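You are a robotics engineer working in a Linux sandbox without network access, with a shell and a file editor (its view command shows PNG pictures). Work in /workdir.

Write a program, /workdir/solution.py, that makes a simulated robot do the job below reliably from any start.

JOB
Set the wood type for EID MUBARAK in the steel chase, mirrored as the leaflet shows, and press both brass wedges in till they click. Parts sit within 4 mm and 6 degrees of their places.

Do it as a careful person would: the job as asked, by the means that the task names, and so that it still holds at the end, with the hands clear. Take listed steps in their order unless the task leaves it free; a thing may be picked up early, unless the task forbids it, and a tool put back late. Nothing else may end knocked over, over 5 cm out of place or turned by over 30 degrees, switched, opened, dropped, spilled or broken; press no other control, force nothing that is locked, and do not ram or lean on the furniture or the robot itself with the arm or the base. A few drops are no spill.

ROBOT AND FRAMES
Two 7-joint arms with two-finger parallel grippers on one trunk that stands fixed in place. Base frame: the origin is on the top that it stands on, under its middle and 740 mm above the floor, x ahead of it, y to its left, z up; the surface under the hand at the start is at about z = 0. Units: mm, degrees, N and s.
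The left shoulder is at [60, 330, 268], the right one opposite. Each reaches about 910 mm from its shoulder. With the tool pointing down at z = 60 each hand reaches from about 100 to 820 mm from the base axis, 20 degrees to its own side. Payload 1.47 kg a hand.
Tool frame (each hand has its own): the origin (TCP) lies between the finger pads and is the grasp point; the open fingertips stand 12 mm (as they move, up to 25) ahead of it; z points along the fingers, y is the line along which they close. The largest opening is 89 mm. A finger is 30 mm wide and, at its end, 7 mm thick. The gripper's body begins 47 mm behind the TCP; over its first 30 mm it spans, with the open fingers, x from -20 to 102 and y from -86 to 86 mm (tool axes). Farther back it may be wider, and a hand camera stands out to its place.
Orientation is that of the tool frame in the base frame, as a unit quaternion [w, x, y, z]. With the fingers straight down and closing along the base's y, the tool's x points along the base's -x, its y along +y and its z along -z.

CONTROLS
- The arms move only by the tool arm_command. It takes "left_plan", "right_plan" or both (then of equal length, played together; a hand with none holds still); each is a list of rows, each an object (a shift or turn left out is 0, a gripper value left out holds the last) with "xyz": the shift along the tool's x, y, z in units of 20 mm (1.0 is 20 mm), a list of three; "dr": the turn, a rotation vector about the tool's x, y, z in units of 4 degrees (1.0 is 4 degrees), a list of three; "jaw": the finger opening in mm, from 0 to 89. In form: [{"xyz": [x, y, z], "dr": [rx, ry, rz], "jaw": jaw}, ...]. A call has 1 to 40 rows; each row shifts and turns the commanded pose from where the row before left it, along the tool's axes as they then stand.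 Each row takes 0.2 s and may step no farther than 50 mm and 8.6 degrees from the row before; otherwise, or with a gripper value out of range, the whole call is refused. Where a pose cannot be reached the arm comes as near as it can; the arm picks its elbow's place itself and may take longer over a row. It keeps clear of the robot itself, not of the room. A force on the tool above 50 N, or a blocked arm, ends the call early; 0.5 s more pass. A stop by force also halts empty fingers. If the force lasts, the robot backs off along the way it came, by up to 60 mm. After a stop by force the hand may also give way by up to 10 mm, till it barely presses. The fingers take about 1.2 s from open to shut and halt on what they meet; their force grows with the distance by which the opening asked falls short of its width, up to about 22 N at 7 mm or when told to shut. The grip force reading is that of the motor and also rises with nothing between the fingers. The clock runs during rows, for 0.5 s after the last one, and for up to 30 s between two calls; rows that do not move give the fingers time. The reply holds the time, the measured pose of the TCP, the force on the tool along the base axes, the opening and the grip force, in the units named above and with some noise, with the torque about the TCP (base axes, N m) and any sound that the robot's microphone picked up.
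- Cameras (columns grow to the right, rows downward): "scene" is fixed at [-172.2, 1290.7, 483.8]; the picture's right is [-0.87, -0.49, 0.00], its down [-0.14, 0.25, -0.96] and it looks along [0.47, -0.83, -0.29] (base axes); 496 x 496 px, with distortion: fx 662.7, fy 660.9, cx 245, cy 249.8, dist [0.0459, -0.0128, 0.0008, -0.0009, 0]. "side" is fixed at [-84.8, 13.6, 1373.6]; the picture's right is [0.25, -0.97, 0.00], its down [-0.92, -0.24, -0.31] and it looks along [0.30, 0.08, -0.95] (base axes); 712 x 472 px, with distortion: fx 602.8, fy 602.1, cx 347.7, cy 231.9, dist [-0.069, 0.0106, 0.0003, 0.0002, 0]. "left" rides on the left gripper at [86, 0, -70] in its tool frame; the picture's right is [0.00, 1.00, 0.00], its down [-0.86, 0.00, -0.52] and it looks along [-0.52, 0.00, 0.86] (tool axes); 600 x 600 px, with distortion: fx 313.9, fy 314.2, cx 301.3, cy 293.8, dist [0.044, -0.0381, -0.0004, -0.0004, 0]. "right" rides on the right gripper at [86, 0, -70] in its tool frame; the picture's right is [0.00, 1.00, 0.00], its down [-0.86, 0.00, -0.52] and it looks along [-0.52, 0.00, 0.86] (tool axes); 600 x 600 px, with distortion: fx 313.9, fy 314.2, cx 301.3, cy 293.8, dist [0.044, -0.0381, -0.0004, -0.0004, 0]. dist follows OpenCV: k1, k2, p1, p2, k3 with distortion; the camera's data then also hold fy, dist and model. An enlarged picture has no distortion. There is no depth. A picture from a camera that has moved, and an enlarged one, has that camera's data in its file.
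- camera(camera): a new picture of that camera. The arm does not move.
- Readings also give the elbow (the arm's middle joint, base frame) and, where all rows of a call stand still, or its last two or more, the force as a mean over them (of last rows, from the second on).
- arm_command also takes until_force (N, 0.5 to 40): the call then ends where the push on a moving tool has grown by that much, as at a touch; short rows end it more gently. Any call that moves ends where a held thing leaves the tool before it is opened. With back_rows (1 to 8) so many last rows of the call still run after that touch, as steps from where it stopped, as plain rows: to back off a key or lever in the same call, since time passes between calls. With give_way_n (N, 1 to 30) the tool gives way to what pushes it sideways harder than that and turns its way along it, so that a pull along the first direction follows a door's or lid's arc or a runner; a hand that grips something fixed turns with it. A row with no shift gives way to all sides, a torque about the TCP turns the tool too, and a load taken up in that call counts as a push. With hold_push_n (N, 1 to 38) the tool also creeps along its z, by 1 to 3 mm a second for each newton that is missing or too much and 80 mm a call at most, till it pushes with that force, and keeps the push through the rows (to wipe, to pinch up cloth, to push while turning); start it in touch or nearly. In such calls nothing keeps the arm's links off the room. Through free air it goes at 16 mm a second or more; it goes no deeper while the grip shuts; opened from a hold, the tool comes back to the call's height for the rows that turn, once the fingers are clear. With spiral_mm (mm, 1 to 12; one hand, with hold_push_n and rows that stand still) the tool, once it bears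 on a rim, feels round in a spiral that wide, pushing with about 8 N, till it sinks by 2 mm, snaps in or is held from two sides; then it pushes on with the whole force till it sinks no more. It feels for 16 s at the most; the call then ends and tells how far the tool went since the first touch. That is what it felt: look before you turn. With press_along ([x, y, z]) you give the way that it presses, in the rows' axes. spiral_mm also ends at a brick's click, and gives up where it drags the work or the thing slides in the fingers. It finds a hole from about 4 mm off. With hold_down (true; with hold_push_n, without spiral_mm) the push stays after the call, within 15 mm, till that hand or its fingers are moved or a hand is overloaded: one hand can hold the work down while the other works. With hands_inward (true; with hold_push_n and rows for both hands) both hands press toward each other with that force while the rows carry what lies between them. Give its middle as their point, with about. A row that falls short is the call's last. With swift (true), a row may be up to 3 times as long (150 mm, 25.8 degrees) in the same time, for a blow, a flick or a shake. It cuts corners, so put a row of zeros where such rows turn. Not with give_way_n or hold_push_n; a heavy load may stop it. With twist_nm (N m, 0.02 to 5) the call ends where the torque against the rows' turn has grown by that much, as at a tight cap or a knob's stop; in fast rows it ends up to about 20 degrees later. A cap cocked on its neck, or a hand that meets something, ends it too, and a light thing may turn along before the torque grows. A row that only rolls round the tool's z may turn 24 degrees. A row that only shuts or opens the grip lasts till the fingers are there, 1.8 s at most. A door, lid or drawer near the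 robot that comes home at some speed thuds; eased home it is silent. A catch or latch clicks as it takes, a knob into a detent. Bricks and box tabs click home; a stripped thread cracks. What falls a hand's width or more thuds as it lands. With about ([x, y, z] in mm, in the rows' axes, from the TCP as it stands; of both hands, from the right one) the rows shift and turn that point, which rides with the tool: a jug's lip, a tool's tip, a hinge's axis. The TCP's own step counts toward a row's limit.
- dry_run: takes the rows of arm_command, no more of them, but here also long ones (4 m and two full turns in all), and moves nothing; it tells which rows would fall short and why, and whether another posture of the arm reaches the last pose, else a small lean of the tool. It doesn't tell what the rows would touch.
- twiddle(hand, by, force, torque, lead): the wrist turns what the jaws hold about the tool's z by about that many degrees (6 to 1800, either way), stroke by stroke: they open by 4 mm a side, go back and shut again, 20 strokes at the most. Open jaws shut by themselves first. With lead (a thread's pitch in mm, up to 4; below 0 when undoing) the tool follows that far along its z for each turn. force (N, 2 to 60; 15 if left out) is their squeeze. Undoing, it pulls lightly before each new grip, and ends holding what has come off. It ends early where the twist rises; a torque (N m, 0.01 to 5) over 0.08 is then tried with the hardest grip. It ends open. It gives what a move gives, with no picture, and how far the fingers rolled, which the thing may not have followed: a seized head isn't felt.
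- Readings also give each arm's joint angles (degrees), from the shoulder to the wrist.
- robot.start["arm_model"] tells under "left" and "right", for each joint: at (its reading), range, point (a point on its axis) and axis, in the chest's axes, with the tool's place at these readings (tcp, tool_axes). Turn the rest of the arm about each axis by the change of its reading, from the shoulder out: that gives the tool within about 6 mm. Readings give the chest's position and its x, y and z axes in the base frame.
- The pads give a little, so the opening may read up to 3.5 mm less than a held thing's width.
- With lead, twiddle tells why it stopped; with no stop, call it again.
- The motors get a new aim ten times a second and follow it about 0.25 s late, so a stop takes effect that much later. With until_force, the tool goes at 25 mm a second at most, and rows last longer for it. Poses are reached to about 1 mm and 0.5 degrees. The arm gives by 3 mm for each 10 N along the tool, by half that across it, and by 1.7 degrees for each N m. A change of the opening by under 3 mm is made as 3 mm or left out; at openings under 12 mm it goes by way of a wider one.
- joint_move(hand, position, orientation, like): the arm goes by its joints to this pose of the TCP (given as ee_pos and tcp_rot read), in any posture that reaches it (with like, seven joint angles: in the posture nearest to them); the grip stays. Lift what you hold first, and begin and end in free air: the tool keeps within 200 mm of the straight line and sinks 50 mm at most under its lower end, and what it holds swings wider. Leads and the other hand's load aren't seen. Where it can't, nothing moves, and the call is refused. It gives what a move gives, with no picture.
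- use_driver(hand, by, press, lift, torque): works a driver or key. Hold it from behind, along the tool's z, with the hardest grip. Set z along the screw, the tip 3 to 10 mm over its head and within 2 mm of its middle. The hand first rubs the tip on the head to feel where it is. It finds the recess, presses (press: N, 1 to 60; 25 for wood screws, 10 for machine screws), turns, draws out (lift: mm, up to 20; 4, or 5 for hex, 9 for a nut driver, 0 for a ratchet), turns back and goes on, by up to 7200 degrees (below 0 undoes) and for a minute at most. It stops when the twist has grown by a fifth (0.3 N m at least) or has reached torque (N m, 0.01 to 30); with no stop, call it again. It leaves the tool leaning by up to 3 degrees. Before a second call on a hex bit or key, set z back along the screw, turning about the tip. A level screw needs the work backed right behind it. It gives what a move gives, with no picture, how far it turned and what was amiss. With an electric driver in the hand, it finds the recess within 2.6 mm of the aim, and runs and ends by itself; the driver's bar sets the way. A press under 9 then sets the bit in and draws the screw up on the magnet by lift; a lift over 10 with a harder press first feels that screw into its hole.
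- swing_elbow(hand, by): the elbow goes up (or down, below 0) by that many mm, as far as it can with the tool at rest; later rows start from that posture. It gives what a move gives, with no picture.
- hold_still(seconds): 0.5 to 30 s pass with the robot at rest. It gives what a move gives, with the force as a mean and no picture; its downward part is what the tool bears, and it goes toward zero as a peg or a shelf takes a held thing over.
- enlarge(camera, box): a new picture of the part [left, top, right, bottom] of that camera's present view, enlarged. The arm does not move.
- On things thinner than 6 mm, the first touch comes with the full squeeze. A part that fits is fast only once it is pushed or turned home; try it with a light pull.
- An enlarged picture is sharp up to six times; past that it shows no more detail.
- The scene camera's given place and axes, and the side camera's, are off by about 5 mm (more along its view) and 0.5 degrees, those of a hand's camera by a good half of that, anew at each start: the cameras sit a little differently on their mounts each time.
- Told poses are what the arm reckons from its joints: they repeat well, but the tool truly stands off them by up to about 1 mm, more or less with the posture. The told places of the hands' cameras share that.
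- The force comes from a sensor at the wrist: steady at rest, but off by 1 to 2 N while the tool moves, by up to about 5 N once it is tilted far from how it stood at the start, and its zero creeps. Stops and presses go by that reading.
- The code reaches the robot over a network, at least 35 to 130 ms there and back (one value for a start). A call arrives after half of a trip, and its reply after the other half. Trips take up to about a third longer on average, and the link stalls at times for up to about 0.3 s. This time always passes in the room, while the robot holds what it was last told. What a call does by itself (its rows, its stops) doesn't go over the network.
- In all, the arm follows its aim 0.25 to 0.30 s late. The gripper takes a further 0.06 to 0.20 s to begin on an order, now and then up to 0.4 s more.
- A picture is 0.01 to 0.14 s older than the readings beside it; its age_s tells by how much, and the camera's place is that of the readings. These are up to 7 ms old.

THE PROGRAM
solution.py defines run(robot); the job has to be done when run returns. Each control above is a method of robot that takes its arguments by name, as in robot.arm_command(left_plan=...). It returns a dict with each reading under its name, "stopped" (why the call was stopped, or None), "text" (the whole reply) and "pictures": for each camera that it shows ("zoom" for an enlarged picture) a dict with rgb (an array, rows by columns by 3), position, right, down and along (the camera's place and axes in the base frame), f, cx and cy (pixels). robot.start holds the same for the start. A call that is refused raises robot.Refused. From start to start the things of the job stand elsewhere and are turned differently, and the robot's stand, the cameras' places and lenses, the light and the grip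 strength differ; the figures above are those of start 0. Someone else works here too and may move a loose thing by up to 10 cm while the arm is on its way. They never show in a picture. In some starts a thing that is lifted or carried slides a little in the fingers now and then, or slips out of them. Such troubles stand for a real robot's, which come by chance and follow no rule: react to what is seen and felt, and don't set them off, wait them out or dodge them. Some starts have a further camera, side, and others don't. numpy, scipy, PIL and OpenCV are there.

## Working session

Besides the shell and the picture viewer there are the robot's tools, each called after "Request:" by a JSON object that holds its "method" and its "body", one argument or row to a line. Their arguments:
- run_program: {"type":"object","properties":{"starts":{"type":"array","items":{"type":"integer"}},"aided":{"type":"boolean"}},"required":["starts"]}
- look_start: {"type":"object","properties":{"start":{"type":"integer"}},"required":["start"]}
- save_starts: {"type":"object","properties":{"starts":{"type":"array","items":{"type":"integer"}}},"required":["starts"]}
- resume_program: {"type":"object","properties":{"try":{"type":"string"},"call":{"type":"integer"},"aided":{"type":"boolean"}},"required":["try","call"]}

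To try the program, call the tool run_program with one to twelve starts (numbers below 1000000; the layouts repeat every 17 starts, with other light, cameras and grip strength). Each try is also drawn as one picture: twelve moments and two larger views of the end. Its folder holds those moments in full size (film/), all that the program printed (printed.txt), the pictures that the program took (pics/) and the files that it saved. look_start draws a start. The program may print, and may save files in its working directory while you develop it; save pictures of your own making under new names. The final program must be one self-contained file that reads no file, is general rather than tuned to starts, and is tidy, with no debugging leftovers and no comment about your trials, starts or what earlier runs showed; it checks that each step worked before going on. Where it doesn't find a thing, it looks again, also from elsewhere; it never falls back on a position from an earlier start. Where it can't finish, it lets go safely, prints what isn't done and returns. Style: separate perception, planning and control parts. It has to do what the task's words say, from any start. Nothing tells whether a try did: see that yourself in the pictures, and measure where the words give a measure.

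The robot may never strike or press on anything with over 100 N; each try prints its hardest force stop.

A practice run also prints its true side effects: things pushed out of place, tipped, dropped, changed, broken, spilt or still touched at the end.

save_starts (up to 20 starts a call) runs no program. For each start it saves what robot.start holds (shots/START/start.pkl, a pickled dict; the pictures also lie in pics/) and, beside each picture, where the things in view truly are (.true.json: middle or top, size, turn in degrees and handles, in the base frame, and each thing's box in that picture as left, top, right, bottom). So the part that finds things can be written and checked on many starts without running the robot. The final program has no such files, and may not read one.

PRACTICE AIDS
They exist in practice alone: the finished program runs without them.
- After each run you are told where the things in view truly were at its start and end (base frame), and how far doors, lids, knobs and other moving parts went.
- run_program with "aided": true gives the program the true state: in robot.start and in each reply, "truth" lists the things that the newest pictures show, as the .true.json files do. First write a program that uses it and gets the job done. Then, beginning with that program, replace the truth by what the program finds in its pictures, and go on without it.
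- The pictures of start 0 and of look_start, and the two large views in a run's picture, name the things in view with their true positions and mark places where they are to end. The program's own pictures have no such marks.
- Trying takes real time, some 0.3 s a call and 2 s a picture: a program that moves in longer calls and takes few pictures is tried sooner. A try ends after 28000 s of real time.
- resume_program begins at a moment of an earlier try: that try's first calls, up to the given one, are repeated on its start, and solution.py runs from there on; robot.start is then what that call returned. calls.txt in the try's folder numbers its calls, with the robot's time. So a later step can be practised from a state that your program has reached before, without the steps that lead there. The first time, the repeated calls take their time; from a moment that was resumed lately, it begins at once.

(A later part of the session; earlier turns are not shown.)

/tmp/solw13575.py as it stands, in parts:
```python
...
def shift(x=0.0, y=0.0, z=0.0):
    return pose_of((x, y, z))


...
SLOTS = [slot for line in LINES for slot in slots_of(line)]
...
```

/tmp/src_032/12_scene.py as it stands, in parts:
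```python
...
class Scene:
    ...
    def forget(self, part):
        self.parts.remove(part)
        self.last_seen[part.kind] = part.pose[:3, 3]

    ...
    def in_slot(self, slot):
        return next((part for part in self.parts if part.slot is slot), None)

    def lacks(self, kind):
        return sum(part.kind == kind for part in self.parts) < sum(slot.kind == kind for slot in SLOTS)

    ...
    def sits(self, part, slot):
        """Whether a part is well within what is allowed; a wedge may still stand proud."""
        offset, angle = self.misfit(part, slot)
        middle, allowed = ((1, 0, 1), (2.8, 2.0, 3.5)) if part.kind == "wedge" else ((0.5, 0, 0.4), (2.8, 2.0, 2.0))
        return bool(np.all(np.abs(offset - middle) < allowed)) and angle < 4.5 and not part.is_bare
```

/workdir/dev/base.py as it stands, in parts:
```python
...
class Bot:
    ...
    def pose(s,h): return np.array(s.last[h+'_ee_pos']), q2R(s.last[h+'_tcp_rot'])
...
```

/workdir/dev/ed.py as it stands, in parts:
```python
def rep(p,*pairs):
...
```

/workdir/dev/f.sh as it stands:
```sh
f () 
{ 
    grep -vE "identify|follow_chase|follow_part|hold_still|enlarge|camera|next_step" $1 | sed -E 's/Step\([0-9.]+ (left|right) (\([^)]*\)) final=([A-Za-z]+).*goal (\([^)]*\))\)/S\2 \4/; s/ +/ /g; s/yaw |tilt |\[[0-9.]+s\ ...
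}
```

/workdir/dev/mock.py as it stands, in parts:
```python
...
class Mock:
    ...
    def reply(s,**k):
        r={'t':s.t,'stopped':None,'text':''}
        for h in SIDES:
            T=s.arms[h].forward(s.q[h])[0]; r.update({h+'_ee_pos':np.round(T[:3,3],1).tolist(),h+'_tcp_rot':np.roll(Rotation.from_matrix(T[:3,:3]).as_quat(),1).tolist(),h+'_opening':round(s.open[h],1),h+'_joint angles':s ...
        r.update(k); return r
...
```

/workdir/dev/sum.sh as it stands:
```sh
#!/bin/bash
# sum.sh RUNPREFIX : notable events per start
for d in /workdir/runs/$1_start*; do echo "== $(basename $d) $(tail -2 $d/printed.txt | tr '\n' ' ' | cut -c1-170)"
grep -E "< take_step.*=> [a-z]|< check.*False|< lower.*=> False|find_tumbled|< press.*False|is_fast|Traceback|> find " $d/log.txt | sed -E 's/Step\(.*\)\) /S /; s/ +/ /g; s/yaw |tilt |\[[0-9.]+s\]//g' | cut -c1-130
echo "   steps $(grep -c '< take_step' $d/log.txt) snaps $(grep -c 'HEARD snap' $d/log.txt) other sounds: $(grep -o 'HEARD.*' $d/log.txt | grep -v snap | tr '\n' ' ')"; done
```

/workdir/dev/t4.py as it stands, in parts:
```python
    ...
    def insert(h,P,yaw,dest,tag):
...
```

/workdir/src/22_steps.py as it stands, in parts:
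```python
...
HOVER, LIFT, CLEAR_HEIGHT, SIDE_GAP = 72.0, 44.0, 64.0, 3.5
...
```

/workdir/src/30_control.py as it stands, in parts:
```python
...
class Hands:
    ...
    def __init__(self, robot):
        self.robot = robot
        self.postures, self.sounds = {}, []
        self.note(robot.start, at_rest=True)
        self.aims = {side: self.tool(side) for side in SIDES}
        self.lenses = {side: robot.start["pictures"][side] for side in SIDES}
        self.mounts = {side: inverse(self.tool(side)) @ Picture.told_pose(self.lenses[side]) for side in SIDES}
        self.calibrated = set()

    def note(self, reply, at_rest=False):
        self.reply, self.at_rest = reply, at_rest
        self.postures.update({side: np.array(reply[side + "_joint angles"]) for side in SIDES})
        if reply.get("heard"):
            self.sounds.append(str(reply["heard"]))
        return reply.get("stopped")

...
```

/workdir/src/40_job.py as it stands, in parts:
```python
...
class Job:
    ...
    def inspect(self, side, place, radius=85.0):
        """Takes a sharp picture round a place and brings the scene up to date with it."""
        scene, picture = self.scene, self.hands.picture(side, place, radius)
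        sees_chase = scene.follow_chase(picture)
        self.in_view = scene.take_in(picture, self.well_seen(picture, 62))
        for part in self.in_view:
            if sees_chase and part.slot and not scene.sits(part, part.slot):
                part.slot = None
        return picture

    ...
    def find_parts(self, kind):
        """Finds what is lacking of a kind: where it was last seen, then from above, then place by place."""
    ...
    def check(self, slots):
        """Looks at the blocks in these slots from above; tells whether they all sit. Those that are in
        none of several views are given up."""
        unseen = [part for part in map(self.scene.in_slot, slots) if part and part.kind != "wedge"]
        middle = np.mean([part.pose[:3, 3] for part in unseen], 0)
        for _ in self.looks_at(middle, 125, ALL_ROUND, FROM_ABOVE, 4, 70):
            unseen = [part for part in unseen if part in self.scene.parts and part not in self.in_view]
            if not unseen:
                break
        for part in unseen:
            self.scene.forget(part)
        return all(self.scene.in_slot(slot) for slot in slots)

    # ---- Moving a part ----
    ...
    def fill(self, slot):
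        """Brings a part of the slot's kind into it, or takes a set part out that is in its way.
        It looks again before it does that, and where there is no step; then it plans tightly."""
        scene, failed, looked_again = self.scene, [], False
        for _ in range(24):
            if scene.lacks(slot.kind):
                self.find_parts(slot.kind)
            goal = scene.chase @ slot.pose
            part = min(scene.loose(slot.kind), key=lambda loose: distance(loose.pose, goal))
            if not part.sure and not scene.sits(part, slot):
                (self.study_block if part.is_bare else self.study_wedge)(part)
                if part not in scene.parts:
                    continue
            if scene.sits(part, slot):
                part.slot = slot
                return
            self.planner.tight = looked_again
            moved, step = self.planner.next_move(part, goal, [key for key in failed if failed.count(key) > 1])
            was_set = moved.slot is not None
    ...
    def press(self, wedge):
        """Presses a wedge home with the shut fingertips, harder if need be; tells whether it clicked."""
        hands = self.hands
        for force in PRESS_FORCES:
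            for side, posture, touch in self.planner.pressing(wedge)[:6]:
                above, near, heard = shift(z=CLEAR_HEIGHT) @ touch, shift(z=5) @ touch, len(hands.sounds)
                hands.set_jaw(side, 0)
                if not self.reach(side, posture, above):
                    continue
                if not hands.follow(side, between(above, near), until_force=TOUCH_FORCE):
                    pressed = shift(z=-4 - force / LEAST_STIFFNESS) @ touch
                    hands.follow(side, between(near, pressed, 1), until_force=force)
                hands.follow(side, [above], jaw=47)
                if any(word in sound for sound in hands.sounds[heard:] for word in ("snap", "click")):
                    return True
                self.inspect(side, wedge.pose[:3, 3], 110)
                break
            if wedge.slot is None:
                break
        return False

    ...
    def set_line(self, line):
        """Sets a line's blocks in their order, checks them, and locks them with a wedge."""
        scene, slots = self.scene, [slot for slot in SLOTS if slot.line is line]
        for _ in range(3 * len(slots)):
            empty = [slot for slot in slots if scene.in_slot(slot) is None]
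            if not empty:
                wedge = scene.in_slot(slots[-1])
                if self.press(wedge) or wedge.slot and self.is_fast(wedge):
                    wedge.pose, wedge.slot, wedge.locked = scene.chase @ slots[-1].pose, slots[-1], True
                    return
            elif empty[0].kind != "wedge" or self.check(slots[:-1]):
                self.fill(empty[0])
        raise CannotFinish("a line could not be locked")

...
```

```bash
cd /workdir && grep "misfit" runs/033_start110/log.txt | grep "slot:D" | cut -c1-200; echo; grep -h "misfit" runs/033_start110/log.txt | tail -26 | cut -c1-200; python3 - <<'E'
import solution as s, numpy as np
for sl in s.SLOTS: print(sl.kind, sl.pose[:3,3].round(1))
E
```

```text
  87  125.5   < misfit D(527.2 202.4 11.5 yaw 96.1 tilt 0.0) slot:D => [[-198.0, 50.4, -5.7] 44.80] [0.0s] 
 105  149.6   < misfit D(403.7 367.2 15.8 yaw 140.8 tilt 0.7) slot:D => [[1.1, 0.7, 0.4] 0.23] [0.0s] 
 126  177.6     < misfit D(404.1 367.1 15.8 yaw 140.5 tilt 0.4) slot:D => [[1.2, 0.1, 0.6] 0.41] [0.0s] 
 129  181.8   < misfit D(404.2 366.5 15.9 yaw 140.6 tilt 0.4) slot:D => [[1.1, 0.3, 0.7] 0.20] [0.0s] 
 132  185.7   < misfit D(404.2 366.7 16.0 yaw 140.7 tilt 0.3) slot:D => [[0.8, 0.2, 0.9] 0.23] [0.0s] 
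 166  236.2     < misfit D(404.2 367.0 16.2 yaw 140.8 tilt 0.4) slot:D => [[0.7, 0.1, 0.6] 0.27] [0.0s] 
 206  297.0     < misfit D(404.2 366.7 17.2 yaw 140.7 tilt 0.6) slot:D => [[2.1, -0.0, 0.7] 0.29] [0.0s] 
 241  347.0     < misfit D(404.1 366.6 17.0 yaw 140.6 tilt 0.6) slot:D => [[3.0, -0.1, 0.7] 0.45] [0.0s] 
 259  372.6     < misfit D(404.6 366.9 16.7 yaw 140.7 tilt 0.6) slot:D => [[3.3, -0.0, 0.6] 0.52] [0.0s] 

 384  557.3     < misfit K(494.0 365.9 16.2 yaw 140.9 tilt 0.6) slot:K => [[-0.2, 0.0, 0.2] 0.73] [0.0s] 
 384  557.3   < misfit wedge(511.3 351.6 16.2 yaw 140.4 tilt 0.6) slot:wedge => [[-0.5, 0.1, 1.2] 0.77] [0.0s] 
 392  572.3   < misfit wedge(447.7 331.7 14.4 yaw 140.7 tilt 0.5) slot:wedge => [[0.0, -0.0, -0.0] 0.00] [0.0s] 
 392  572.3   < misfit wedge(512.7 350.9 14.1 yaw 140.7 tilt 0.5) slot:wedge => [[-0.0, -0.0, 0.0] 0.00] [0.0s] 
 392  572.3   < misfit M(362.6 473.5 14.7 yaw 140.5 tilt 0.1) slot:M => [[0.9, 0.2, 0.2] 0.41] [0.0s] 
 392  572.3   < misfit U(387.2 454.2 14.2 yaw 140.5 tilt 0.1) slot:U => [[1.2, -0.4, -0.4] 0.50] [0.0s] 
 392  572.3   < misfit R(450.5 402.1 15.4 yaw 140.9 tilt 0.1) slot:R => [[1.1, -0.2, 0.6] 0.61] [0.0s] 
 392  572.3   < misfit star(427.7 347.0 14.9 yaw 141.0 tilt 0.6) slot:star => [[0.9, 0.9, -0.4] 0.32] [0.0s] 
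 392  572.3   < misfit E(375.7 390.0 15.9 yaw 140.7 tilt 0.6) slot:E => [[1.0, 0.5, 0.8] 0.56] [0.0s] 
 392  572.3   < misfit I(389.3 379.0 15.8 yaw 140.6 tilt 0.0) slot:I => [[1.3, 0.5, 0.6] 0.49] [0.0s] 
 392  572.3   < misfit A(471.8 384.1 15.8 yaw 141.1 tilt 0.8) slot:A => [[1.0, 0.2, 0.8] 0.62] [0.0s] 
 392  572.3   < misfit B(407.4 436.9 15.0 yaw 140.3 tilt 0.3) slot:B => [[0.9, 0.2, 0.3] 0.77] [0.0s] 
 392  572.3   < misfit A(428.6 419.5 15.5 yaw 140.5 tilt 0.1) slot:A => [[1.1, 0.2, 0.7] 0.57] [0.0s] 
 392  572.3   < misfit K(494.7 365.4 15.4 yaw 140.9 tilt 1.1) slot:K => [[1.0, 0.2, 0.4] 0.91] [0.0s] 
 395  576.2   < misfit wedge(446.4 332.3 14.9 yaw 140.7 tilt 0.3) slot:wedge => [[0.0, -0.0, -0.0] 0.00] [0.0s] 
 395  576.2   < misfit wedge(511.3 351.5 15.2 yaw 140.7 tilt 0.3) slot:wedge => [[0.0, 0.0, -0.0] 0.00] [0.0s] 
 395  576.2   < misfit crescent(354.3 407.3 15.7 yaw 140.4 tilt 0.7) slot:crescent => [[0.1, 0.4, 0.4] 0.51] [0.0s] 
 395  576.2   < misfit U(386.4 454.4 15.1 yaw 140.4 tilt 0.2) slot:U => [[0.4, -0.4, -0.3] 0.51] [0.0s] 
 395  576.2   < misfit R(449.7 402.2 16.2 yaw 141.0 tilt 0.4) slot:R => [[0.3, -0.1, 0.4] 0.48] [0.0s] 
 395  576.2   < misfit star(427.2 347.9 15.4 yaw 141.1 tilt 0.2) slot:star => [[0.4, 0.1, -0.4] 0.48] [0.0s] 
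 395  576.2   < misfit E(374.8 390.4 16.1 yaw 140.7 tilt 0.2) slot:E => [[0.4, 0.4, 0.7] 0.49] [0.0s] 
 395  576.2   < misfit I(388.5 379.4 16.1 yaw 140.3 tilt 0.6) slot:I => [[0.6, 0.3, 0.6] 0.57] [0.0s] 
 395  576.2   < misfit A(470.5 384.0 16.9 yaw 141.1 tilt 0.8) slot:A => [[0.5, 0.7, 0.9] 0.68] [0.0s] 
 395  576.2   < misfit B(406.5 436.8 15.9 yaw 140.4 tilt 0.3) slot:B => [[0.1, 0.4, 0.4] 0.64] [0.0s] 
 395  576.2   < misfit A(427.6 419.3 16.3 yaw 140.4 tilt 0.1) slot:A => [[0.3, 0.6, 0.7] 0.40] [0.0s] 
 395  576.2   < misfit K(493.2 365.7 16.5 yaw 141.0 tilt 0.4) slot:K => [[0.9, 0.5, 0.4] 0.69] [0.0s] 
crescent [55.3 28.  16.5]
E [28.5 28.  16.5]
I [10.7 28.  16.5]
D [-9.2 28.  16.5]
star [-39.   28.   16.5]
wedge [-63.3  28.   15.5]
M [ 91.5 -28.   16.5]
U [ 60.  -28.   16.5]
B [ 33.7 -28.   16.5]
A [  6.  -28.   16.5]
R [-21.8 -28.   16.5]
A [-49.7 -28.   16.5]
K [-79.3 -28.   16.5]
wedge [-101.3  -28.    15.5]
```

```bash
cd /workdir && grep "follow_chase" runs/033_start110/log.txt | awk '/True/{gsub(/[()]/,""); x=$(NF-6)-417; y=$(NF-5)-394; printf "%s:%.1f,%.1f,%.1f  ", $1, -0.766*x+0.643*y, -0.643*x-0.766*y, $(NF-4)} END{print ""}' | fold -w 200; python3 dev/look.py 033_start110:204 033_start110:206 033_start110:239 033_start110:241 033_start110:259; grep -n "def is_chase" -A6 src/11_finding.py; grep -n "^FIRM" src/*.py
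```

```text
0:-0.5,1.8,-2.7  1:0.9,1.0,-0.7  2:-0.1,0.9,-0.7  3:1.0,0.7,-0.2  6:0.6,0.8,-0.8  8:1.0,1.6,0.0  15:0.6,2.1,-1.7  17:-0.0,2.2,-0.1  18:-0.1,2.3,-0.1  22:-2.4,-1.9,-0.9  27:-1.7,0.1,-2.0  30:-2.1,4.0,-
1.3  43:-0.2,2.2,-1.4  50:1.2,2.0,-1.4  63:1.3,0.7,-1.5  69:-0.0,1.1,-1.3  81:1.4,0.3,-1.5  87:0.6,0.9,-1.3  99:1.7,0.9,-1.7  105:1.3,0.7,-1.5  120:1.3,0.7,-1.2  126:0.9,1.0,-1.5  129:0.5,1.1,-1.5  13
2:0.8,1.1,-1.6  135:3.5,1.0,-0.9  161:1.6,0.9,-1.7  166:1.3,1.1,-1.1  182:0.5,0.8,-0.4  188:0.1,1.1,-0.0  200:0.1,0.8,-0.3  206:-0.5,1.3,-0.2  235:-1.8,0.8,-0.6  241:-1.4,1.5,-0.3  253:-0.9,0.8,-0.5  
259:-1.7,0.9,-0.5  272:0.9,0.6,-1.4  278:1.4,1.2,-0.9  290:1.4,0.2,-0.7  296:1.9,0.0,-0.6  324:1.8,0.8,-1.8  330:1.9,1.0,-0.4  333:0.0,0.9,-0.6  379:2.6,0.6,-2.0  384:2.1,1.1,-0.2  392:-0.1,0.9,-1.5  
395:1.4,1.1,-0.9  
82:def is_chase(found):
83-    return found.hits > 70 and share(found) > 0.55 and found.weakest > 0.35
84-
85-
86-def find_chase(picture, mask, blockers=()):
87-    """The chase's pose, or None."""
88-    points = grid((-126, -112, -90, -45, 0, 45, 90, 112, 126), (-63, -28, 0, 28, 63), [12]).reshape(-1, 3)
src/11_finding.py:79:FIRM = 5.0
```

View /tmp/a.png

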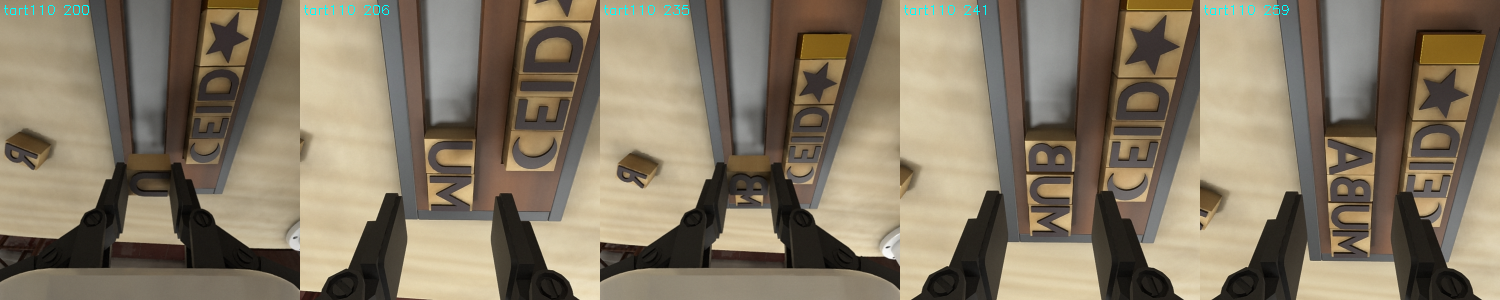

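```bash
cd /workdir && python3 - <<'E'
import sys; sys.path.insert(0,'dev')
from ed import rep
rep('12_scene.py',
'''        return bool(np.all(np.abs(offset - middle) < allowed)) and angle < 4.5 and not part.is_bare
''','''        return bool(np.all(np.abs(offset - middle) < allowed)) and angle < 4.5 and not part.is_bare

    def slot_of(self, part):
        """The slot in which a part sits, or None."""
        return next((slot for slot in SLOTS if slot.kind == part.kind and self.sits(part, slot)), None)
''')
rep('40_job.py',
'''            if sees_chase and part.slot and not scene.sits(part, part.slot):
                part.slot = None
''','''            if sees_chase and (part.slot or part.kind != "wedge"):
                part.slot = scene.slot_of(part)
''',
'''            if not unseen:
                break
        for part in unseen:
            self.scene.forget(part)
        return all(self.scene.in_slot(slot) for slot in slots)
''','''            if not unseen and all(map(self.scene.in_slot, slots)):
                return True
        for part in unseen:
            self.scene.forget(part)
        return False
''',
'''            if scene.lacks(slot.kind):
                self.find_parts(slot.kind)
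            goal = scene.chase @ slot.pose
''','''            if scene.lacks(slot.kind):
                self.find_parts(slot.kind)
            if scene.in_slot(slot):
                return
            goal = scene.chase @ slot.pose
''')
E
grep -n "def fill" -A42 src/40_job.py; grep -n "def check" -A16 src/40_job.py
```

```text
436:    def fill(self, slot):
437-        """Brings a part of the slot's kind into it, or takes a set part out that is in its way.
438-        It looks again before it does that, and where there is no step; then it plans tightly."""
439-        scene, failed, looked_again = self.scene, [], False
440-        for _ in range(24):
441-            if scene.lacks(slot.kind):
442-                self.find_parts(slot.kind)
443-            if scene.in_slot(slot):
444-                return
445-            goal = scene.chase @ slot.pose
446-            part = min(scene.loose(slot.kind), key=lambda loose: distance(loose.pose, goal))
447-            if not part.sure and not scene.sits(part, slot):
448-                (self.study_block if part.is_bare else self.study_wedge)(part)
449-                if part not in scene.parts:
450-                    continue
451-            if scene.sits(part, slot):
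452-                part.slot = slot
453-                return
454-            self.planner.tight = looked_again
455-            moved, step = self.planner.next_move(part, goal, [key for key in failed if failed.count(key) > 1])
456-            was_set = moved.slot is not None
457-            if (step is None or was_set) and not looked_again:
458-                failed, looked_again, part.felt, moved.felt = [], True, False, False
459-                for pose in (goal, moved.pose):
460-                    next(self.looks_at(pose[:3, 3], 85, ALL_ROUND, FROM_ABOVE, 1, 0), None)
461-                continue
462-            if step is None or moved.locked:
463-                break
464-            amiss = self.take_step(moved, step)
465-            self.planner.tight = False
466-            if amiss not in (None, "lost"):
467-                failed += [step.key] * (2 if amiss == "unreachable" else 1)
468-                moved.felt &= amiss != "missed"
469-            elif was_set:
470-                return
471-            else:
472-                failed, looked_again = [], False
473-        raise CannotFinish("the " + slot.kind + " could not be set")
474-
475-    def press(self, wedge):
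476-        """Presses a wedge home with the shut fingertips, harder if need be; tells whether it clicked."""
477-        hands = self.hands
478-        for force in PRESS_FORCES:
253:    def check(self, slots):
254-        """Looks at the blocks in these slots from above; tells whether they all sit. Those that are in
255-        none of several views are given up."""
256-        unseen = [part for part in map(self.scene.in_slot, slots) if part and part.kind != "wedge"]
257-        middle = np.mean([part.pose[:3, 3] for part in unseen], 0)
258-        for _ in self.looks_at(middle, 125, ALL_ROUND, FROM_ABOVE, 4, 70):
259-            unseen = [part for part in unseen if part in self.scene.parts and part not in self.in_view]
260-            if not unseen and all(map(self.scene.in_slot, slots)):
261-                return True
262-        for part in unseen:
263-            self.scene.forget(part)
264-        return False
265-
266-    # ---- Moving a part ----
267-
268-    def pick(self, part, step):
269-        """Looks at a part from above it, grips and lifts it. Gives None when it holds it, else what was amiss."""
```

```bash
cd /workdir && dev/sum.sh 033 | cut -c1-420
```

```text
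== 033_start100 Done: the type is set and both wedges are pressed home. sim 594 s, real 838 s, 389 calls 
 29 30.5 > find fn
 269 416.8 < take_step R(411.4 502.3 16.0 -15.4 17.0) S => elsewhere  
   steps 18 snaps 2 other sounds: 
== 033_start101 Done: the type is set and both wedges are pressed home. sim 553 s, real 782 s, 383 calls 
 34 37.6 > find fn
 64 80.9 < take_step E(548.2 295.2 11.6 -98.6 0.0) S => missed  
   steps 18 snaps 2 other sounds: 
== 033_start102 Done: the type is set and both wedges are pressed home. sim 650 s, real 864 s, 426 calls 
 30 31.3 > find fn
 129 186.9 < take_step star(464.0 399.0 11.5 93.1 0.0) S => elsewhere  
   steps 20 snaps 2 other sounds: 
== 033_start103 Done: the type is set and both wedges are pressed home. sim 592 s, real 806 s, 387 calls 
 32 33.4 > find fn
   steps 17 snaps 2 other sounds: 
== 033_start105 Done: the type is set and both wedges are pressed home. sim 528 s, real 761 s, 369 calls 
 33 32.8 > find fn
   steps 17 snaps 2 other sounds: 
== 033_start106 Done: the type is set and both wedges are pressed home. sim 590 s, real 799 s, 402 calls 
 35 34.9 > find fn
   steps 18 snaps 2 other sounds: 
== 033_start107 Done: the type is set and both wedges are pressed home. sim 579 s, real 803 s, 387 calls 
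 29 31.4 > find fn
 274 393.9 < take_step R(317.6 242.3 11.5 -9.9 0.0) S => missed  
   steps 18 snaps 2 other sounds: 
== 033_start108 Done: the type is set and both wedges are pressed home. sim 554 s, real 797 s, 386 calls 
 27 29.2 > find fn
 103 136.0 < take_step star(426.7 380.3 11.5 -23.7 0.0) S => elsewhere  
 139 188.6 < take_step wedge(415.2 192.0 54.2 -112.6 0.1) S => lost  
   steps 19 snaps 2 other sounds: 
== 033_start109 Done: the type is set and both wedges are pressed home. sim 593 s, real 824 s, 402 calls 
 32 32.7 > find fn
 69 89.3 > find fn None
 87 112.8 < take_step I(433.8 -179.7 19.5 91.4 0.0) S => missed  
 90 115.5 < find_tumbled pic I [433.8, -179.7, 19.5] 108 => None  
 93 123.3 < find_tumbled pic I [433.8, -179.7, 19.5] 108 => None  
 96 130.9 < find_tumbled pic I [433.8, -179.7, 19.5] 108 => None  
 354 518.2 < take_step wedge(176.0 -96.6 7.5 131.4 88.8) S => unreachable  
   steps 18 snaps 2 other sounds: 
== 033_start110 Not finished: not all blocks were seen in their places at the end (not in its place: D; wedges pressed home: 2 of 2). sim 578 s, real 820 s, 396 calls 
 30 35.5 > find fn
 108 154.0 < take_step star(729.8 441.8 19.5 127.8 0.0) S => elsewhere  
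 395 576.2 < check list14 => False  
   steps 20 snaps 2 other sounds: 
== 033_start91 Done: the type is set and both wedges are pressed home. sim 652 s, real 875 s, 445 calls 
 27 30.0 > find fn
 102 135.6 < take_step star(419.4 380.1 19.5 -24.0 0.0) S => elsewhere  
 182 255.8 < take_step wedge(341.7 160.3 58.4 -78.6 0.4) S => lost  
 365 528.4 < take_step wedge(234.1 32.0 58.7 17.4 0.3) S => lost  
   steps 22 snaps 2 other sounds: 
== 033_start97 Done: the type is set and both wedges are pressed home. sim 508 s, real 731 s, 359 calls 
 28 27.8 > find fn
 173 249.7 < press wedge(479.3 476.8 15.1 -43.3 0.1) => False  
 173 249.7 > is_fast wedge(479.3 476.8 15.1 -43.3 0.1)
 182 261.2 < take_step wedge(479.2 477.0 15.3 -43.2 0.1) S => fast  
 182 261.2 < is_fast wedge(479.2 477.0 15.3 -43.2 0.1) => True  
   steps 17 snaps 2 other sounds: 
```

```bash
cd /workdir && source dev/f.sh; f runs/033_start97/log.txt 140 184 230 | grep -v "misfit" | cut -c1-260; grep HEARD runs/033_start97/log.txt | cut -c1-400
```

```text
 140 182.4 < take_step wedge(352.2 559.8 10.2 87.7 0.8) S(1, 60, 0) (352.0 560.0 10.5 87.7 0.0)   
 140 182.4 > take_step wedge(352.2 559.8 10.2 87.7 0.8) S(1, 15, 1) (480.4 476.1 14.7 -44.3 0.1)
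 141 187.4 . joi left n=0 [353.1, 572.4, 109.3] o=41.6 F [-0.1, 0.4, -0.5] q [-40, 1, -5, 136, 12, 54, 35] 
 141 187.4 < travel left [-34.3, 1.1, -10.2, 135.5, 12.1, 54.6, 35.2] (352.9 572.7 109.6 87.7 165.7) => True  
 145 189.9 . arm left n=1 jaw=47.0 [353.1, 572.4, 110.0] o=46.8 F [-0.1, 0.3, -0.4] q [-40, 1, -5, 136, 12, 54, 35] 
 146 193.4 . arm left n=3 [350.9, 556.0, 40.0] o=46.8 F [0.0, 0.2, -0.1] q [-34, 9, -9, 140, 17, 43, 31] 
 147 194.8 . arm left n=1 jaw=24.0 [350.9, 556.1, 40.2] o=33.7 F [0.1, 0.1, 0.3] q [-34, 9, -9, 140, 17, 43, 31] 
 148 196.0 . arm left n=2 [351.1, 555.9, 89.0] o=33.7 F [-0.3, 0.2, -1.1] q [-33, 2, -10, 139, 13, 51, 35] 
 148 196.0 < pick wedge(351.4 560.3 59.2 87.4 0.2) S(1, 15, 1) (480.4 476.1 14.7 -44.3 0.1)   
 150 200.2 . arm left n=17 [477.7, 478.8, 87.5] o=33.7 F [0.0, 0.1, -1.2] q [-20, 13, 6, 125, -18, 52, -46] 
 150 200.2 < carry left wedge(480.7 475.9 58.7 -44.3 0.1) (477.5 479.0 88.3 -44.3 165.1) (477.5 479.0 44.3 -44.3 165.1) => True  
 152 201.3 < follow_held pic wedge(479.8 476.4 58.5 -44.2 1.6) (477.7 478.9 88.5 -44.3 164.8) => True  
 153 204.6 . arm left n=13 [475.8, 481.5, 53.9] o=33.7 F [-0.3, -0.4, -0.7] q [-21, 16, 6, 128, -19, 45, -46]  in row 12 (left hand): the force on the tool changed by as much as was asked; 
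 154 207.5 . arm left n=10 [475.5, 481.4, 53.4] o=33.7 F [-0.8, -0.2, -0.1] q [-21, 16, 6, 128, -19, 44, -45]  in row 10 (left hand): the force on the tool changed by as much as was asked; 
 155 220.7 . arm left n=2 [475.6, 479.4, 44.8] o=33.7 F [-0.4, -0.9, 0.0] q [-20, 17, 5, 128, -19, 43, -44]  in row 2 (left hand): it sank and bears again, or is held from two sides; 
 155 220.7 < work_in S(1, 15, 1) (480.4 476.1 14.7 -44.3 0.1) 44.49 3.00   
 155 220.7 < lower wedge(478.8 476.4 14.9 -43.2 0.6) S(1, 15, 1) (480.4 476.1 14.7 -44.3 0.1) (475.2 482.2 44.5 -44.3 166.7) => True  
 155 220.7 < put wedge(478.8 476.4 14.9 -43.2 0.6) S(1, 15, 1) (480.4 476.1 14.7 -44.3 0.1) => True  
 156 221.7 . arm left n=1 jaw=41.7 [475.7, 479.5, 44.8] o=41.9 F [0.0, 0.2, -0.3] q [-20, 17, 5, 128, -19, 43, -44] 
 157 222.9 . arm left n=3 [475.3, 479.5, 108.5] o=41.9 F [-0.2, 0.0, -0.8] q [-21, 9, 6, 126, -16, 52, -48] 
 159 224.1 < take_step wedge(479.0 476.3 14.8 -43.2 0.6) S(1, 15, 1) (480.4 476.1 14.7 -44.3 0.1)   
 159 224.1 < fill slot:wedge   
 159 224.1 > press wedge(479.0 476.3 14.8 -43.2 0.6)
 160 226.1 . arm left n=1 jaw=0.0 [475.8, 479.6, 108.6] o=0.0 F [-0.1, 0.2, -0.3] q [-21, 9, 6, 126, -16, 52, -48] 
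 161 227.2 . arm left n=2 [471.6, 483.2, 114.4] o=0.0 F [-0.2, 0.3, -0.2] q [-26, 4, 5, 133, 0, 43, -65] 
 162 230.2 . arm left n=3 [471.7, 483.8, 54.6] o=0.0 F [-0.2, 0.3, -0.2] q [-25, 12, 5, 135, -2, 33, -64] 
 163 234.2 . arm left n=26 [472.6, 483.8, 50.4] o=0.0 F [-1.2, -0.4, 2.5] q [-25, 12, 5, 135, -2, 32, -64]  in row 17 (left hand): the force on the tool changed by as much as was asked; 
 164 235.8 . arm left n=2 jaw=47.0 [471.2, 483.6, 113.4] o=47.2 F [-0.1, 0.1, -0.3] q [-26, 4, 5, 133, 0, 43, -65] 
 167 239.0 . arm left n=1 jaw=0.0 [471.2, 483.6, 113.3] o=0.0 F [-0.1, 0.1, -0.2] q [-26, 4, 5, 133, 0, 43, -65] 
 168 239.8 . arm left n=1 [471.2, 483.6, 113.3] o=0.0 F [-0.1, 0.2, -0.2] q [-26, 4, 5, 133, 0, 43, -65] 
 169 242.8 . arm left n=3 [471.9, 483.5, 54.3] o=0.0 F [0.0, 0.2, -0.3] q [-25, 12, 4, 135, -1, 34, -65] 
 170 247.5 . arm left n=33 [471.9, 483.6, 50.3] o=0.0 F [-0.7, -0.3, 1.9] q [-25, 12, 5, 135, -1, 33, -65]  in row 21 (left hand): the force on the tool changed by as much as was asked; 
 171 248.5 . arm left n=2 jaw=47.0 [471.4, 483.1, 113.3] o=46.4 F [0.0, 0.2, -0.5] q [-25, 4, 5, 133, -1, 43, -64] 
 173 249.7 < press wedge(479.3 476.8 15.1 -43.3 0.1) => False  
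 173 249.7 > is_fast wedge(479.3 476.8 15.1 -43.3 0.1)
 173 249.7 < clearing wedge(479.3 476.8 15.1 -43.3 0.1) [] => S(1, 0, 1) (352.0 560.0 10.5 -43.3 0.0)  
 173 249.7 > take_step wedge(479.3 476.8 15.1 -43.3 0.1) S(1, 0, 1) (352.0 560.0 10.5 -43.3 0.0)
 174 250.9 . arm left n=1 [471.7, 484.8, 113.5] o=46.8 F [-0.1, 0.1, -0.2] q [-25, 4, 4, 133, 0, 43, -64] 
 178 255.9 . arm left n=3 [471.9, 483.8, 41.7] o=46.8 F [0.1, 0.0, -0.3] q [-25, 14, 4, 135, -1, 31, -63] 
 179 257.3 . arm left n=1 jaw=24.0 [471.5, 483.8, 42.8] o=33.7 F [-0.6, -0.5, -0.1] q [-25, 13, 4, 135, -1, 32, -63] 
 180 258.3 . arm left n=2 [469.4, 483.1, 42.7] o=33.7 F [-5.4, -2.4, 2.1] q [-24, 13, 4, 136, -1, 32, -62]  in row 1 (left hand): the force on the tool changed by as much as was asked; 
 181 259.9 . arm left n=1 jaw=47.0 [469.4, 483.1, 42.6] o=46.8 F [-0.1, 0.2, -0.3] q [-24, 13, 4, 136, -1, 32, -62] 
 182 261.2 . arm left n=3 [471.4, 484.3, 114.4] o=46.8 F [-0.4, 0.2, -0.4] q [-25, 4, 4, 133, 0, 43, -64] 
 182 261.2 < pick wedge(479.2 477.0 15.3 -43.2 0.1) S(1, 0, 1) (352.0 560.0 10.5 -43.3 0.0) => fast  
 182 261.2 < take_step wedge(479.2 477.0 15.3 -43.2 0.1) S(1, 0, 1) (352.0 560.0 10.5 -43.3 0.0) => fast  
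 182 261.2 < is_fast wedge(479.2 477.0 15.3 -43.2 0.1) => True  
 182 261.2 > fill slot:M
 182 261.2 > take_step M(528.3 224.6 11.5 -118.8 0.0) S(1, 0, 1) (549.7 328.7 16.4 -44.7 0.4)
 183 262.9 . joi left n=0 [528.3, 223.8, 110.3] o=46.8 F [0.2, 0.5, -0.4] q [-4, 12, 17, 124, -5, 45, -103] 
 183 262.9 < travel left [-2.8, 11.5, 15.9, 124.2, -4.4, 44.9, -102.9] (528.3 224.6 109.9 -118.8 180.0) => True  
 155  220.7       . arm left n=2  [475.6, 479.4, 44.8] o=33.7 F [-0.4, -0.9, 0.0] q [-20, 17, 5, 128, -19, 43, -44] STOP stopped in row 2 (left hand): it sank and bears again, or is held from two sides; the commanded pose is now th HEARD snap
 352  500.9       . arm left n=26  [404.6, 469.1, 50.3] o=0.0 F [-0.7, -0.7, 1.0] q [29, 3, -50, 149, 6, 30, -70] STOP stopped in row 17 (left hand): the force on the tool changed by as much as was asked; the commanded pose now l HEARD snap
```

```bash
cd /workdir && grep -n "sounds" src/*.py dev/*.py | cut -c1-200; python3 - <<'E'
import sys; sys.path.insert(0,'dev')
from ed import rep
rep('30_control.py',
'self.postures, self.sounds = {}, []','self.postures, self.has_clicked = {}, False',
'''        if reply.get("heard"):
            self.sounds.append(str(reply["heard"]))
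''','''        self.has_clicked |= any(word in str(reply.get("heard")) for word in ("snap", "click"))
''')
rep('40_job.py',
'''        """Presses a wedge home with the shut fingertips, harder if need be; tells whether it clicked."""
''','''        """Presses a wedge home with the shut fingertips, harder if need be. Tells whether it has clicked,
        now or as it was put in."""
''',
'''                above, near, heard = shift(z=CLEAR_HEIGHT) @ touch, shift(z=5) @ touch, len(hands.sounds)
''','''                above, near = shift(z=CLEAR_HEIGHT) @ touch, shift(z=5) @ touch
''',
'''                if any(word in sound for sound in hands.sounds[heard:] for word in ("snap", "click")):
                    return True
''','''                if hands.has_clicked:
                    return True
''',
'''                self.fill(empty[0])
''','''                self.hands.has_clicked = False
                self.fill(empty[0])
''')
E
grep -n "def press" -A52 src/40_job.py
```

```text
src/30_control.py:12:        self.postures, self.sounds = {}, []
src/30_control.py:23:            self.sounds.append(str(reply["heard"]))
src/40_job.py:480:                above, near, heard = shift(z=CLEAR_HEIGHT) @ touch, shift(z=5) @ touch, len(hands.sounds)
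src/40_job.py:488:                if any(word in sound for sound in hands.sounds[heard:] for word in ("snap", "click")):
475:    def press(self, wedge):
476-        """Presses a wedge home with the shut fingertips, harder if need be. Tells whether it has clicked,
477-        now or as it was put in."""
478-        hands = self.hands
479-        for force in PRESS_FORCES:
480-            for side, posture, touch in self.planner.pressing(wedge)[:6]:
481-                above, near = shift(z=CLEAR_HEIGHT) @ touch, shift(z=5) @ touch
482-                hands.set_jaw(side, 0)
483-                if not self.reach(side, posture, above):
484-                    continue
485-                if not hands.follow(side, between(above, near), until_force=TOUCH_FORCE):
486-                    pressed = shift(z=-4 - force / LEAST_STIFFNESS) @ touch
487-                    hands.follow(side, between(near, pressed, 1), until_force=force)
488-                hands.follow(side, [above], jaw=47)
489-                if hands.has_clicked:
490-                    return True
491-                self.inspect(side, wedge.pose[:3, 3], 110)
492-                break
493-            if wedge.slot is None:
494-                break
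495-        return False
496-
497-    def is_fast(self, wedge):
498-        """Tries with a light pull whether a wedge that did not click is fast. If not, it is taken out."""
499-        step = self.planner.clearing(wedge, ())
500-        if step is not None and self.take_step(wedge, step) == "fast":
501-            return True
502-        wedge.sure = False
503-        return False
504-
505-    def set_line(self, line):
506-        """Sets a line's blocks in their order, checks them, and locks them with a wedge."""
507-        scene, slots = self.scene, [slot for slot in SLOTS if slot.line is line]
508-        for _ in range(3 * len(slots)):
509-            empty = [slot for slot in slots if scene.in_slot(slot) is None]
510-            if not empty:
511-                wedge = scene.in_slot(slots[-1])
512-                if self.press(wedge) or wedge.slot and self.is_fast(wedge):
513-                    wedge.pose, wedge.slot, wedge.locked = scene.chase @ slots[-1].pose, slots[-1], True
514-                    return
515-            elif empty[0].kind != "wedge" or self.check(slots[:-1]):
516-                self.hands.has_clicked = False
517-                self.fill(empty[0])
518-        raise CannotFinish("a line could not be locked")
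519-
520-    def run(self):
521-        self.survey()
522-        for line in LINES:
523-            self.set_line(line)
524-        if not self.check(SLOTS):
525-            raise CannotFinish("not all blocks were seen in their places at the end")
526-
527-    def let_go(self):
```

```bash
cd /workdir && source dev/f.sh; f runs/033_start101/log.txt 54 72 170 | grep -v "misfit" | cut -c1-200; echo; f runs/033_start107/log.txt 266 282 170 | grep -v "misfit" | cut -c1-200; echo;  f runs/033_start109/log.txt 62 104 170 | grep -v "misfit" | cut -c1-200
```

```text
 54 66.2 . joi right n=0 [118.6, -673.4, 325.5] o=42.0 F [-0.2, 0.4, 0.0] q [-76, -26, -4, 125, -1, 80, -126] 
 54 66.2 < travel right [-80.0, -25.0, 0.0, 125.0, 0.0, 80.0, -126.8] => False  
 55 67.8 . joi right n=0 [121.0, -675.0, 325.2] o=42.0 F [0.0, 0.1, -0.3] q [-76, -25, -3, 125, -1, 80, -124] 
 55 67.8 < travel right [-80.0, -25.0, 0.0, 125.0, 0.0, 80.0, -125.9] => True  
 56 70.0 . joi left n=0 [549.3, 298.1, 109.7] o=88.8 F [0.1, 0.2, 0.1] q [-24, 14, 28, 122, -10, 46, -88] 
 56 70.0 < travel left [-22.2, 14.4, 26.8, 121.6, -9.0, 45.9, -88.5] (549.5 298.7 109.9 -98.6 180.0) => True  
 60 73.8 . arm left n=1 jaw=47.0 [549.5, 298.4, 109.4] o=47.2 F [0.0, 0.2, -0.2] q [-24, 14, 28, 122, -10, 46, -88] 
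 61 77.3 . arm left n=3 [548.4, 299.5, 38.3] o=47.2 F [0.0, 0.3, -0.1] q [-21, 23, 25, 124, -16, 36, -83] 
 62 78.5 . arm left n=1 jaw=24.0 [548.4, 299.5, 38.3] o=24.4 F [0.1, 0.3, -0.2] q [-21, 23, 25, 124, -16, 36, -83] 
 62 78.5 < forget E(548.2 295.2 11.6 -98.6 0.0)   
 63 79.7 . arm left n=1 jaw=47.0 [548.4, 299.5, 38.2] o=47.2 F [0.1, 0.3, 0.0] q [-21, 23, 25, 124, -16, 36, -83] 
 64 80.9 . arm left n=3 [548.4, 299.4, 110.5] o=47.2 F [-0.1, 0.2, -0.3] q [-24, 14, 28, 122, -9, 46, -88] 
 64 80.9 < pick E(548.2 295.2 11.6 -98.6 0.0) S(1, 0, 1) (340.4 -0.9 15.9 -179.0 0.4) => missed  
 64 80.9 < take_step E(548.2 295.2 11.6 -98.6 0.0) S(1, 0, 1) (340.4 -0.9 15.9 -179.0 0.4) => missed  
 64 80.9 > find_parts E
 64 80.9 > look_round E [548.2, 295.2, 11.6] 6
 65 82.5 . joi left n=0 [547.1, 258.6, 133.5] o=47.2 F [0.2, 0.8, -0.3] q [8, 13, 7, 117, -20, 55, -64] 
 65 82.5 < travel left [7.7, 13.6, 6.6, 116.5, -19.5, 55.4, -64.0] (547.6 259.0 133.0 -90.0 165.2) => True  
 67 83.6 < look_round E [548.2, 295.2, 11.6] 6 => True  
 67 83.6 < find_parts E   
 67 83.6 > take_step E(532.7 246.6 11.5 -98.7 0.0) S(1, 0, 1) (340.4 -0.9 15.9 -179.0 0.4)
 68 85.6 . joi left n=0 [533.3, 251.9, 109.7] o=47.2 F [0.1, 0.3, 0.0] q [4, 11, 5, 124, -1, 45, -88] 
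 68 85.6 < travel left [6.3, 11.1, 3.2, 124.1, -0.9, 44.8, -88.6] (533.4 251.6 109.9 -98.7 180.0) => True  
 72 90.7 . arm left n=3 [533.5, 251.4, 37.3] o=47.2 F [0.0, 0.2, -0.1] q [5, 20, 5, 126, -3, 34, -87] 

 266 383.4 . joi right n=0 [330.4, 238.8, 108.7] o=42.0 F [0.1, -0.5, 0.9] q [41, 46, 28, 76, -6, 67, -105] 
 266 383.4 < travel right [40.4, 45.6, 28.6, 76.2, -6.2, 66.8, -104.9] (331.5 238.4 109.4 169.7 165.0) => True  
 270 385.9 . arm right n=1 jaw=47.0 [331.1, 237.4, 109.0] o=46.8 F [0.2, -0.6, 1.0] q [40, 46, 28, 76, -6, 67, -105] 
 271 390.1 . arm right n=3 [314.1, 242.7, 39.7] o=46.8 F [0.2, -0.5, 0.7] q [42, 50, 28, 80, -8, 58, -104] 
 272 391.5 . arm right n=1 jaw=24.0 [314.1, 242.7, 39.6] o=24.0 F [0.3, -0.5, 0.7] q [42, 50, 28, 80, -8, 58, -104] 
 272 391.5 < forget R(317.6 242.3 11.5 -9.9 0.0)   
 273 392.8 . arm right n=1 jaw=47.0 [313.8, 242.7, 40.6] o=46.8 F [0.2, -0.5, 0.7] q [42, 50, 28, 80, -8, 58, -104] 
 274 393.9 . arm right n=3 [332.1, 239.7, 109.5] o=46.8 F [0.2, -0.6, 0.6] q [40, 46, 29, 75, -7, 67, -105] 
 274 393.9 < pick R(317.6 242.3 11.5 -9.9 0.0) S(1, 15, 0) (169.9 163.4 15.4 -87.8 0.4) => missed  
 274 393.9 < take_step R(317.6 242.3 11.5 -9.9 0.0) S(1, 15, 0) (169.9 163.4 15.4 -87.8 0.4) => missed  
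 274 393.9 > find_parts R
 274 393.9 > look_round R [317.6, 242.3, 11.5] 6
 275 395.8 . joi right n=0 [292.1, 217.0, 135.5] o=46.8 F [0.3, 0.2, 0.1] q [55, 21, 15, 110, -19, 37, -143] 
 275 395.8 < travel right [56.4, 21.3, 12.9, 110.0, -17.7, 36.6, -144.0] (292.2 216.7 135.2 -135.0 165.1) => True  
 277 396.9 < look_round R [317.6, 242.3, 11.5] 6 => True  
 277 396.9 < find_parts R   
 277 396.9 > take_step R(303.2 152.4 11.5 -10.0 0.0) S(1, 15, 0) (170.9 162.3 15.9 -87.6 0.2)
 278 399.4 . joi right n=0 [317.8, 149.9, 109.8] o=46.8 F [0.2, -0.7, 0.8] q [27, 30, 35, 102, -3, 57, -110] 
 278 399.4 < travel right [27.8, 30.2, 33.7, 102.4, -2.7, 57.5, -109.9] (317.8 149.9 109.5 170.0 165.0) => True  
 282 404.4 . arm right n=3 [297.6, 152.7, 39.4] o=46.8 F [0.1, -0.2, 0.7] q [30, 36, 33, 107, -7, 48, -107] 

 63 79.7 < follow_held pic E(372.8 -35.1 60.8 -90.4 6.5) (372.9 -27.8 85.8 -90.3 179.5) => True  
 64 83.6 . arm right n=13 [373.0, -24.6, 42.5] o=34.0 F [-0.6, 0.3, 0.8] q [38, 15, 8, 131, -11, 39, 145]  in row 13 (right hand): the force on the tool changed by as muc
 64 83.6 < work_in S(1, 0, 1) (373.1 -38.2 15.7 -90.3 0.4) 39.68 1.00   
 65 85.3 . arm right n=5 [372.6, -27.8, 42.8] o=34.0 F [-0.1, 2.6, 0.1] q [38, 15, 8, 132, -11, 38, 144] 
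 65 85.3 < lower E(372.9 -39.4 15.7 -90.4 0.3) S(1, 0, 1) (373.1 -38.2 15.7 -90.3 0.4) (373.1 -24.8 39.7 -90.2 173.7) => True  
 65 85.3 < put E(372.9 -39.4 15.7 -90.4 0.3) S(1, 0, 1) (373.1 -38.2 15.7 -90.3 0.4) => True  
 66 86.8 . arm right n=1 jaw=42.0 [372.7, -29.2, 42.5] o=42.1 F [-0.3, -0.1, 0.2] q [37, 15, 8, 132, -11, 38, 144] 
 67 88.1 . arm right n=3 [372.9, -28.8, 107.4] o=42.1 F [-0.5, -0.1, 0.0] q [37, 6, 9, 130, -7, 48, 141] 
 69 89.3 < take_step E(372.7 -38.1 16.2 -90.4 0.6) S(1, 0, 1) (373.1 -38.2 15.7 -90.3 0.4)   
 69 89.3 < fill slot:E   
 69 89.3 > fill slot:I
 69 89.3 > find_parts I
 69 89.3 > find fn None
 69 89.3 > search arr(160, 230) fn 330
 70 92.4 . joi right n=0 [206.3, -1.8, 240.4] o=42.1 F [0.1, 0.3, 0.4] q [69, -26, 5, 141, -13, 61, 79] 
 70 92.4 < travel right [71.8, -25.5, 1.5, 141.1, -14.7, 61.1, 80.0] (206.9 -1.9 240.8 -0.0 165.9) => True  
 75 97.0 . joi right n=0 [400.7, -307.5, 240.1] o=42.1 F [0.1, 0.3, 0.0] q [29, -34, -16, 147, -24, 61, 71] 
 75 97.0 < travel right [31.3, -34.2, -17.9, 146.3, -25.4, 61.8, 72.0] (400.6 -307.4 240.8 -45.0 165.9) => True  
 78 98.2 < search arr(160, 230) fn 330 => True  
 78 98.2 < find fn None => True  
 78 98.2 < find_parts I   
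 78 98.2 > take_step I(434.6 -179.8 19.5 91.4 0.0) S(1, 0, 0) (375.5 -21.5 16.6 -90.1 0.1)
 79 101.7 . joi right n=0 [434.8, -189.9, 117.8] o=42.1 F [0.2, 0.0, 0.6] q [27, -3, -6, 141, 0, 43, 109] 
 79 101.7 < travel right [26.6, -3.5, -6.2, 140.7, -0.5, 42.8, 109.5] (434.9 -189.8 117.9 -88.6 180.0) => True  
 83 104.3 . arm right n=1 jaw=47.0 [434.7, -190.9, 117.5] o=46.7 F [-0.2, 0.1, 0.2] q [27, -3, -7, 141, 0, 43, 109] 
 84 107.8 . arm right n=3 [434.0, -190.3, 45.5] o=46.7 F [0.1, -0.1, 0.1] q [27, 7, -6, 144, 2, 30, 108] 
 85 110.1 . arm right n=1 jaw=24.0 [433.9, -189.2, 45.6] o=24.0 F [-0.2, 0.0, 0.3] q [27, 7, -6, 143, 2, 30, 108] 
 85 110.1 < forget I(433.8 -179.7 19.5 91.4 0.0)   
 86 111.5 . arm right n=1 jaw=47.0 [433.8, -189.1, 46.3] o=46.7 F [-0.1, -0.2, 0.2] q [27, 7, -6, 143, 2, 30, 108] 
 87 112.8 . arm right n=3 [434.2, -189.5, 118.4] o=46.7 F [0.0, 0.0, -0.1] q [26, -4, -6, 141, 0, 43, 110] 
 87 112.8 < pick I(433.8 -179.7 19.5 91.4 0.0) S(1, 0, 0) (375.5 -21.5 16.6 -90.1 0.1) => missed  
 87 112.8 < take_step I(433.8 -179.7 19.5 91.4 0.0) S(1, 0, 0) (375.5 -21.5 16.6 -90.1 0.1) => missed  
 87 112.8 > find_parts I
 87 112.8 > look_round I [433.8, -179.7, 19.5] 6
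 88 114.2 . joi right n=0 [431.8, -217.8, 133.0] o=46.7 F [0.2, 0.4, 0.0] q [24, -9, -13, 145, 19, 43, 87] 
 88 114.2 < travel right [29.1, -9.3, -18.5, 144.9, 17.5, 42.4, 88.0] (431.9 -217.7 133.2 -90.0 165.1) => True  
 90 115.5 < find_tumbled pic I [433.8, -179.7, 19.5] 108   
 91 122.1 . joi right n=0 [461.8, -153.8, 133.3] o=46.7 F [0.0, 0.2, 0.4] q [24, 11, 2, 117, -5, 65, -16] 
 91 122.1 < travel right [24.3, 11.4, 1.7, 117.4, -5.6, 65.4, -16.0] (462.1 -154.2 133.2 45.0 165.1) => True  
 93 123.3 < find_tumbled pic I [433.8, -179.7, 19.5] 108   
 93 123.3 < find_bare [pic pic] I [433.8, -179.7, 19.5]   
 94 129.7 . joi right n=0 [408.2, -151.3, 133.5] o=46.7 F [-0.1, 0.1, 0.2] q [44, -8, -10, 144, -24, 44, -84] 
 94 129.7 < travel right [46.6, -8.5, -13.4, 144.1, -24.3, 43.7, -84.0] (408.3 -151.4 133.2 135.0 165.1) => True  
 96 130.9 < find_tumbled pic I [433.8, -179.7, 19.5] 108   
 96 130.9 < look_round I [433.8, -179.7, 19.5] 6 => True  
 96 130.9 < find_parts I   
 96 130.9 > take_step I(365.7 -211.9 19.3 88.9 0.0) S(1, 0, 1) (374.6 -20.7 16.2 -90.7 0.1)
 97 137.4 . joi right n=0 [364.9, -221.4, 117.1] o=46.7 F [-0.2, -0.2, 0.1] q [92, -55, -71, 151, -56, 68, -26] 
 97 137.4 < travel right [94.3, -58.5, -71.5, 150.2, -58.6, 71.5, -24.4] (365.5 -221.9 117.7 88.9 180.0) => True  
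 101 142.4 . arm right n=3 [365.4, -221.8, 45.8] o=46.7 F [0.0, 0.0, 0.3] q [100, -51, -88, 153, -68, 56, -22] 
 102 143.8 . arm right n=1 jaw=24.0 [365.7, -221.8, 46.1] o=34.0 F [-0.2, -0.2, 0.6] q [100, -51, -87, 153, -68, 56, -22] 
 103 144.9 . arm right n=2 [365.5, -221.6, 87.2] o=34.0 F [0.1, 0.2, 0.4] q [95, -53, -77, 152, -61, 63, -25] 
 103 144.9 < pick I(366.0 -211.9 60.5 89.0 0.0) S(1, 0, 1) (374.6 -20.7 16.2 -90.7 0.1)   
```

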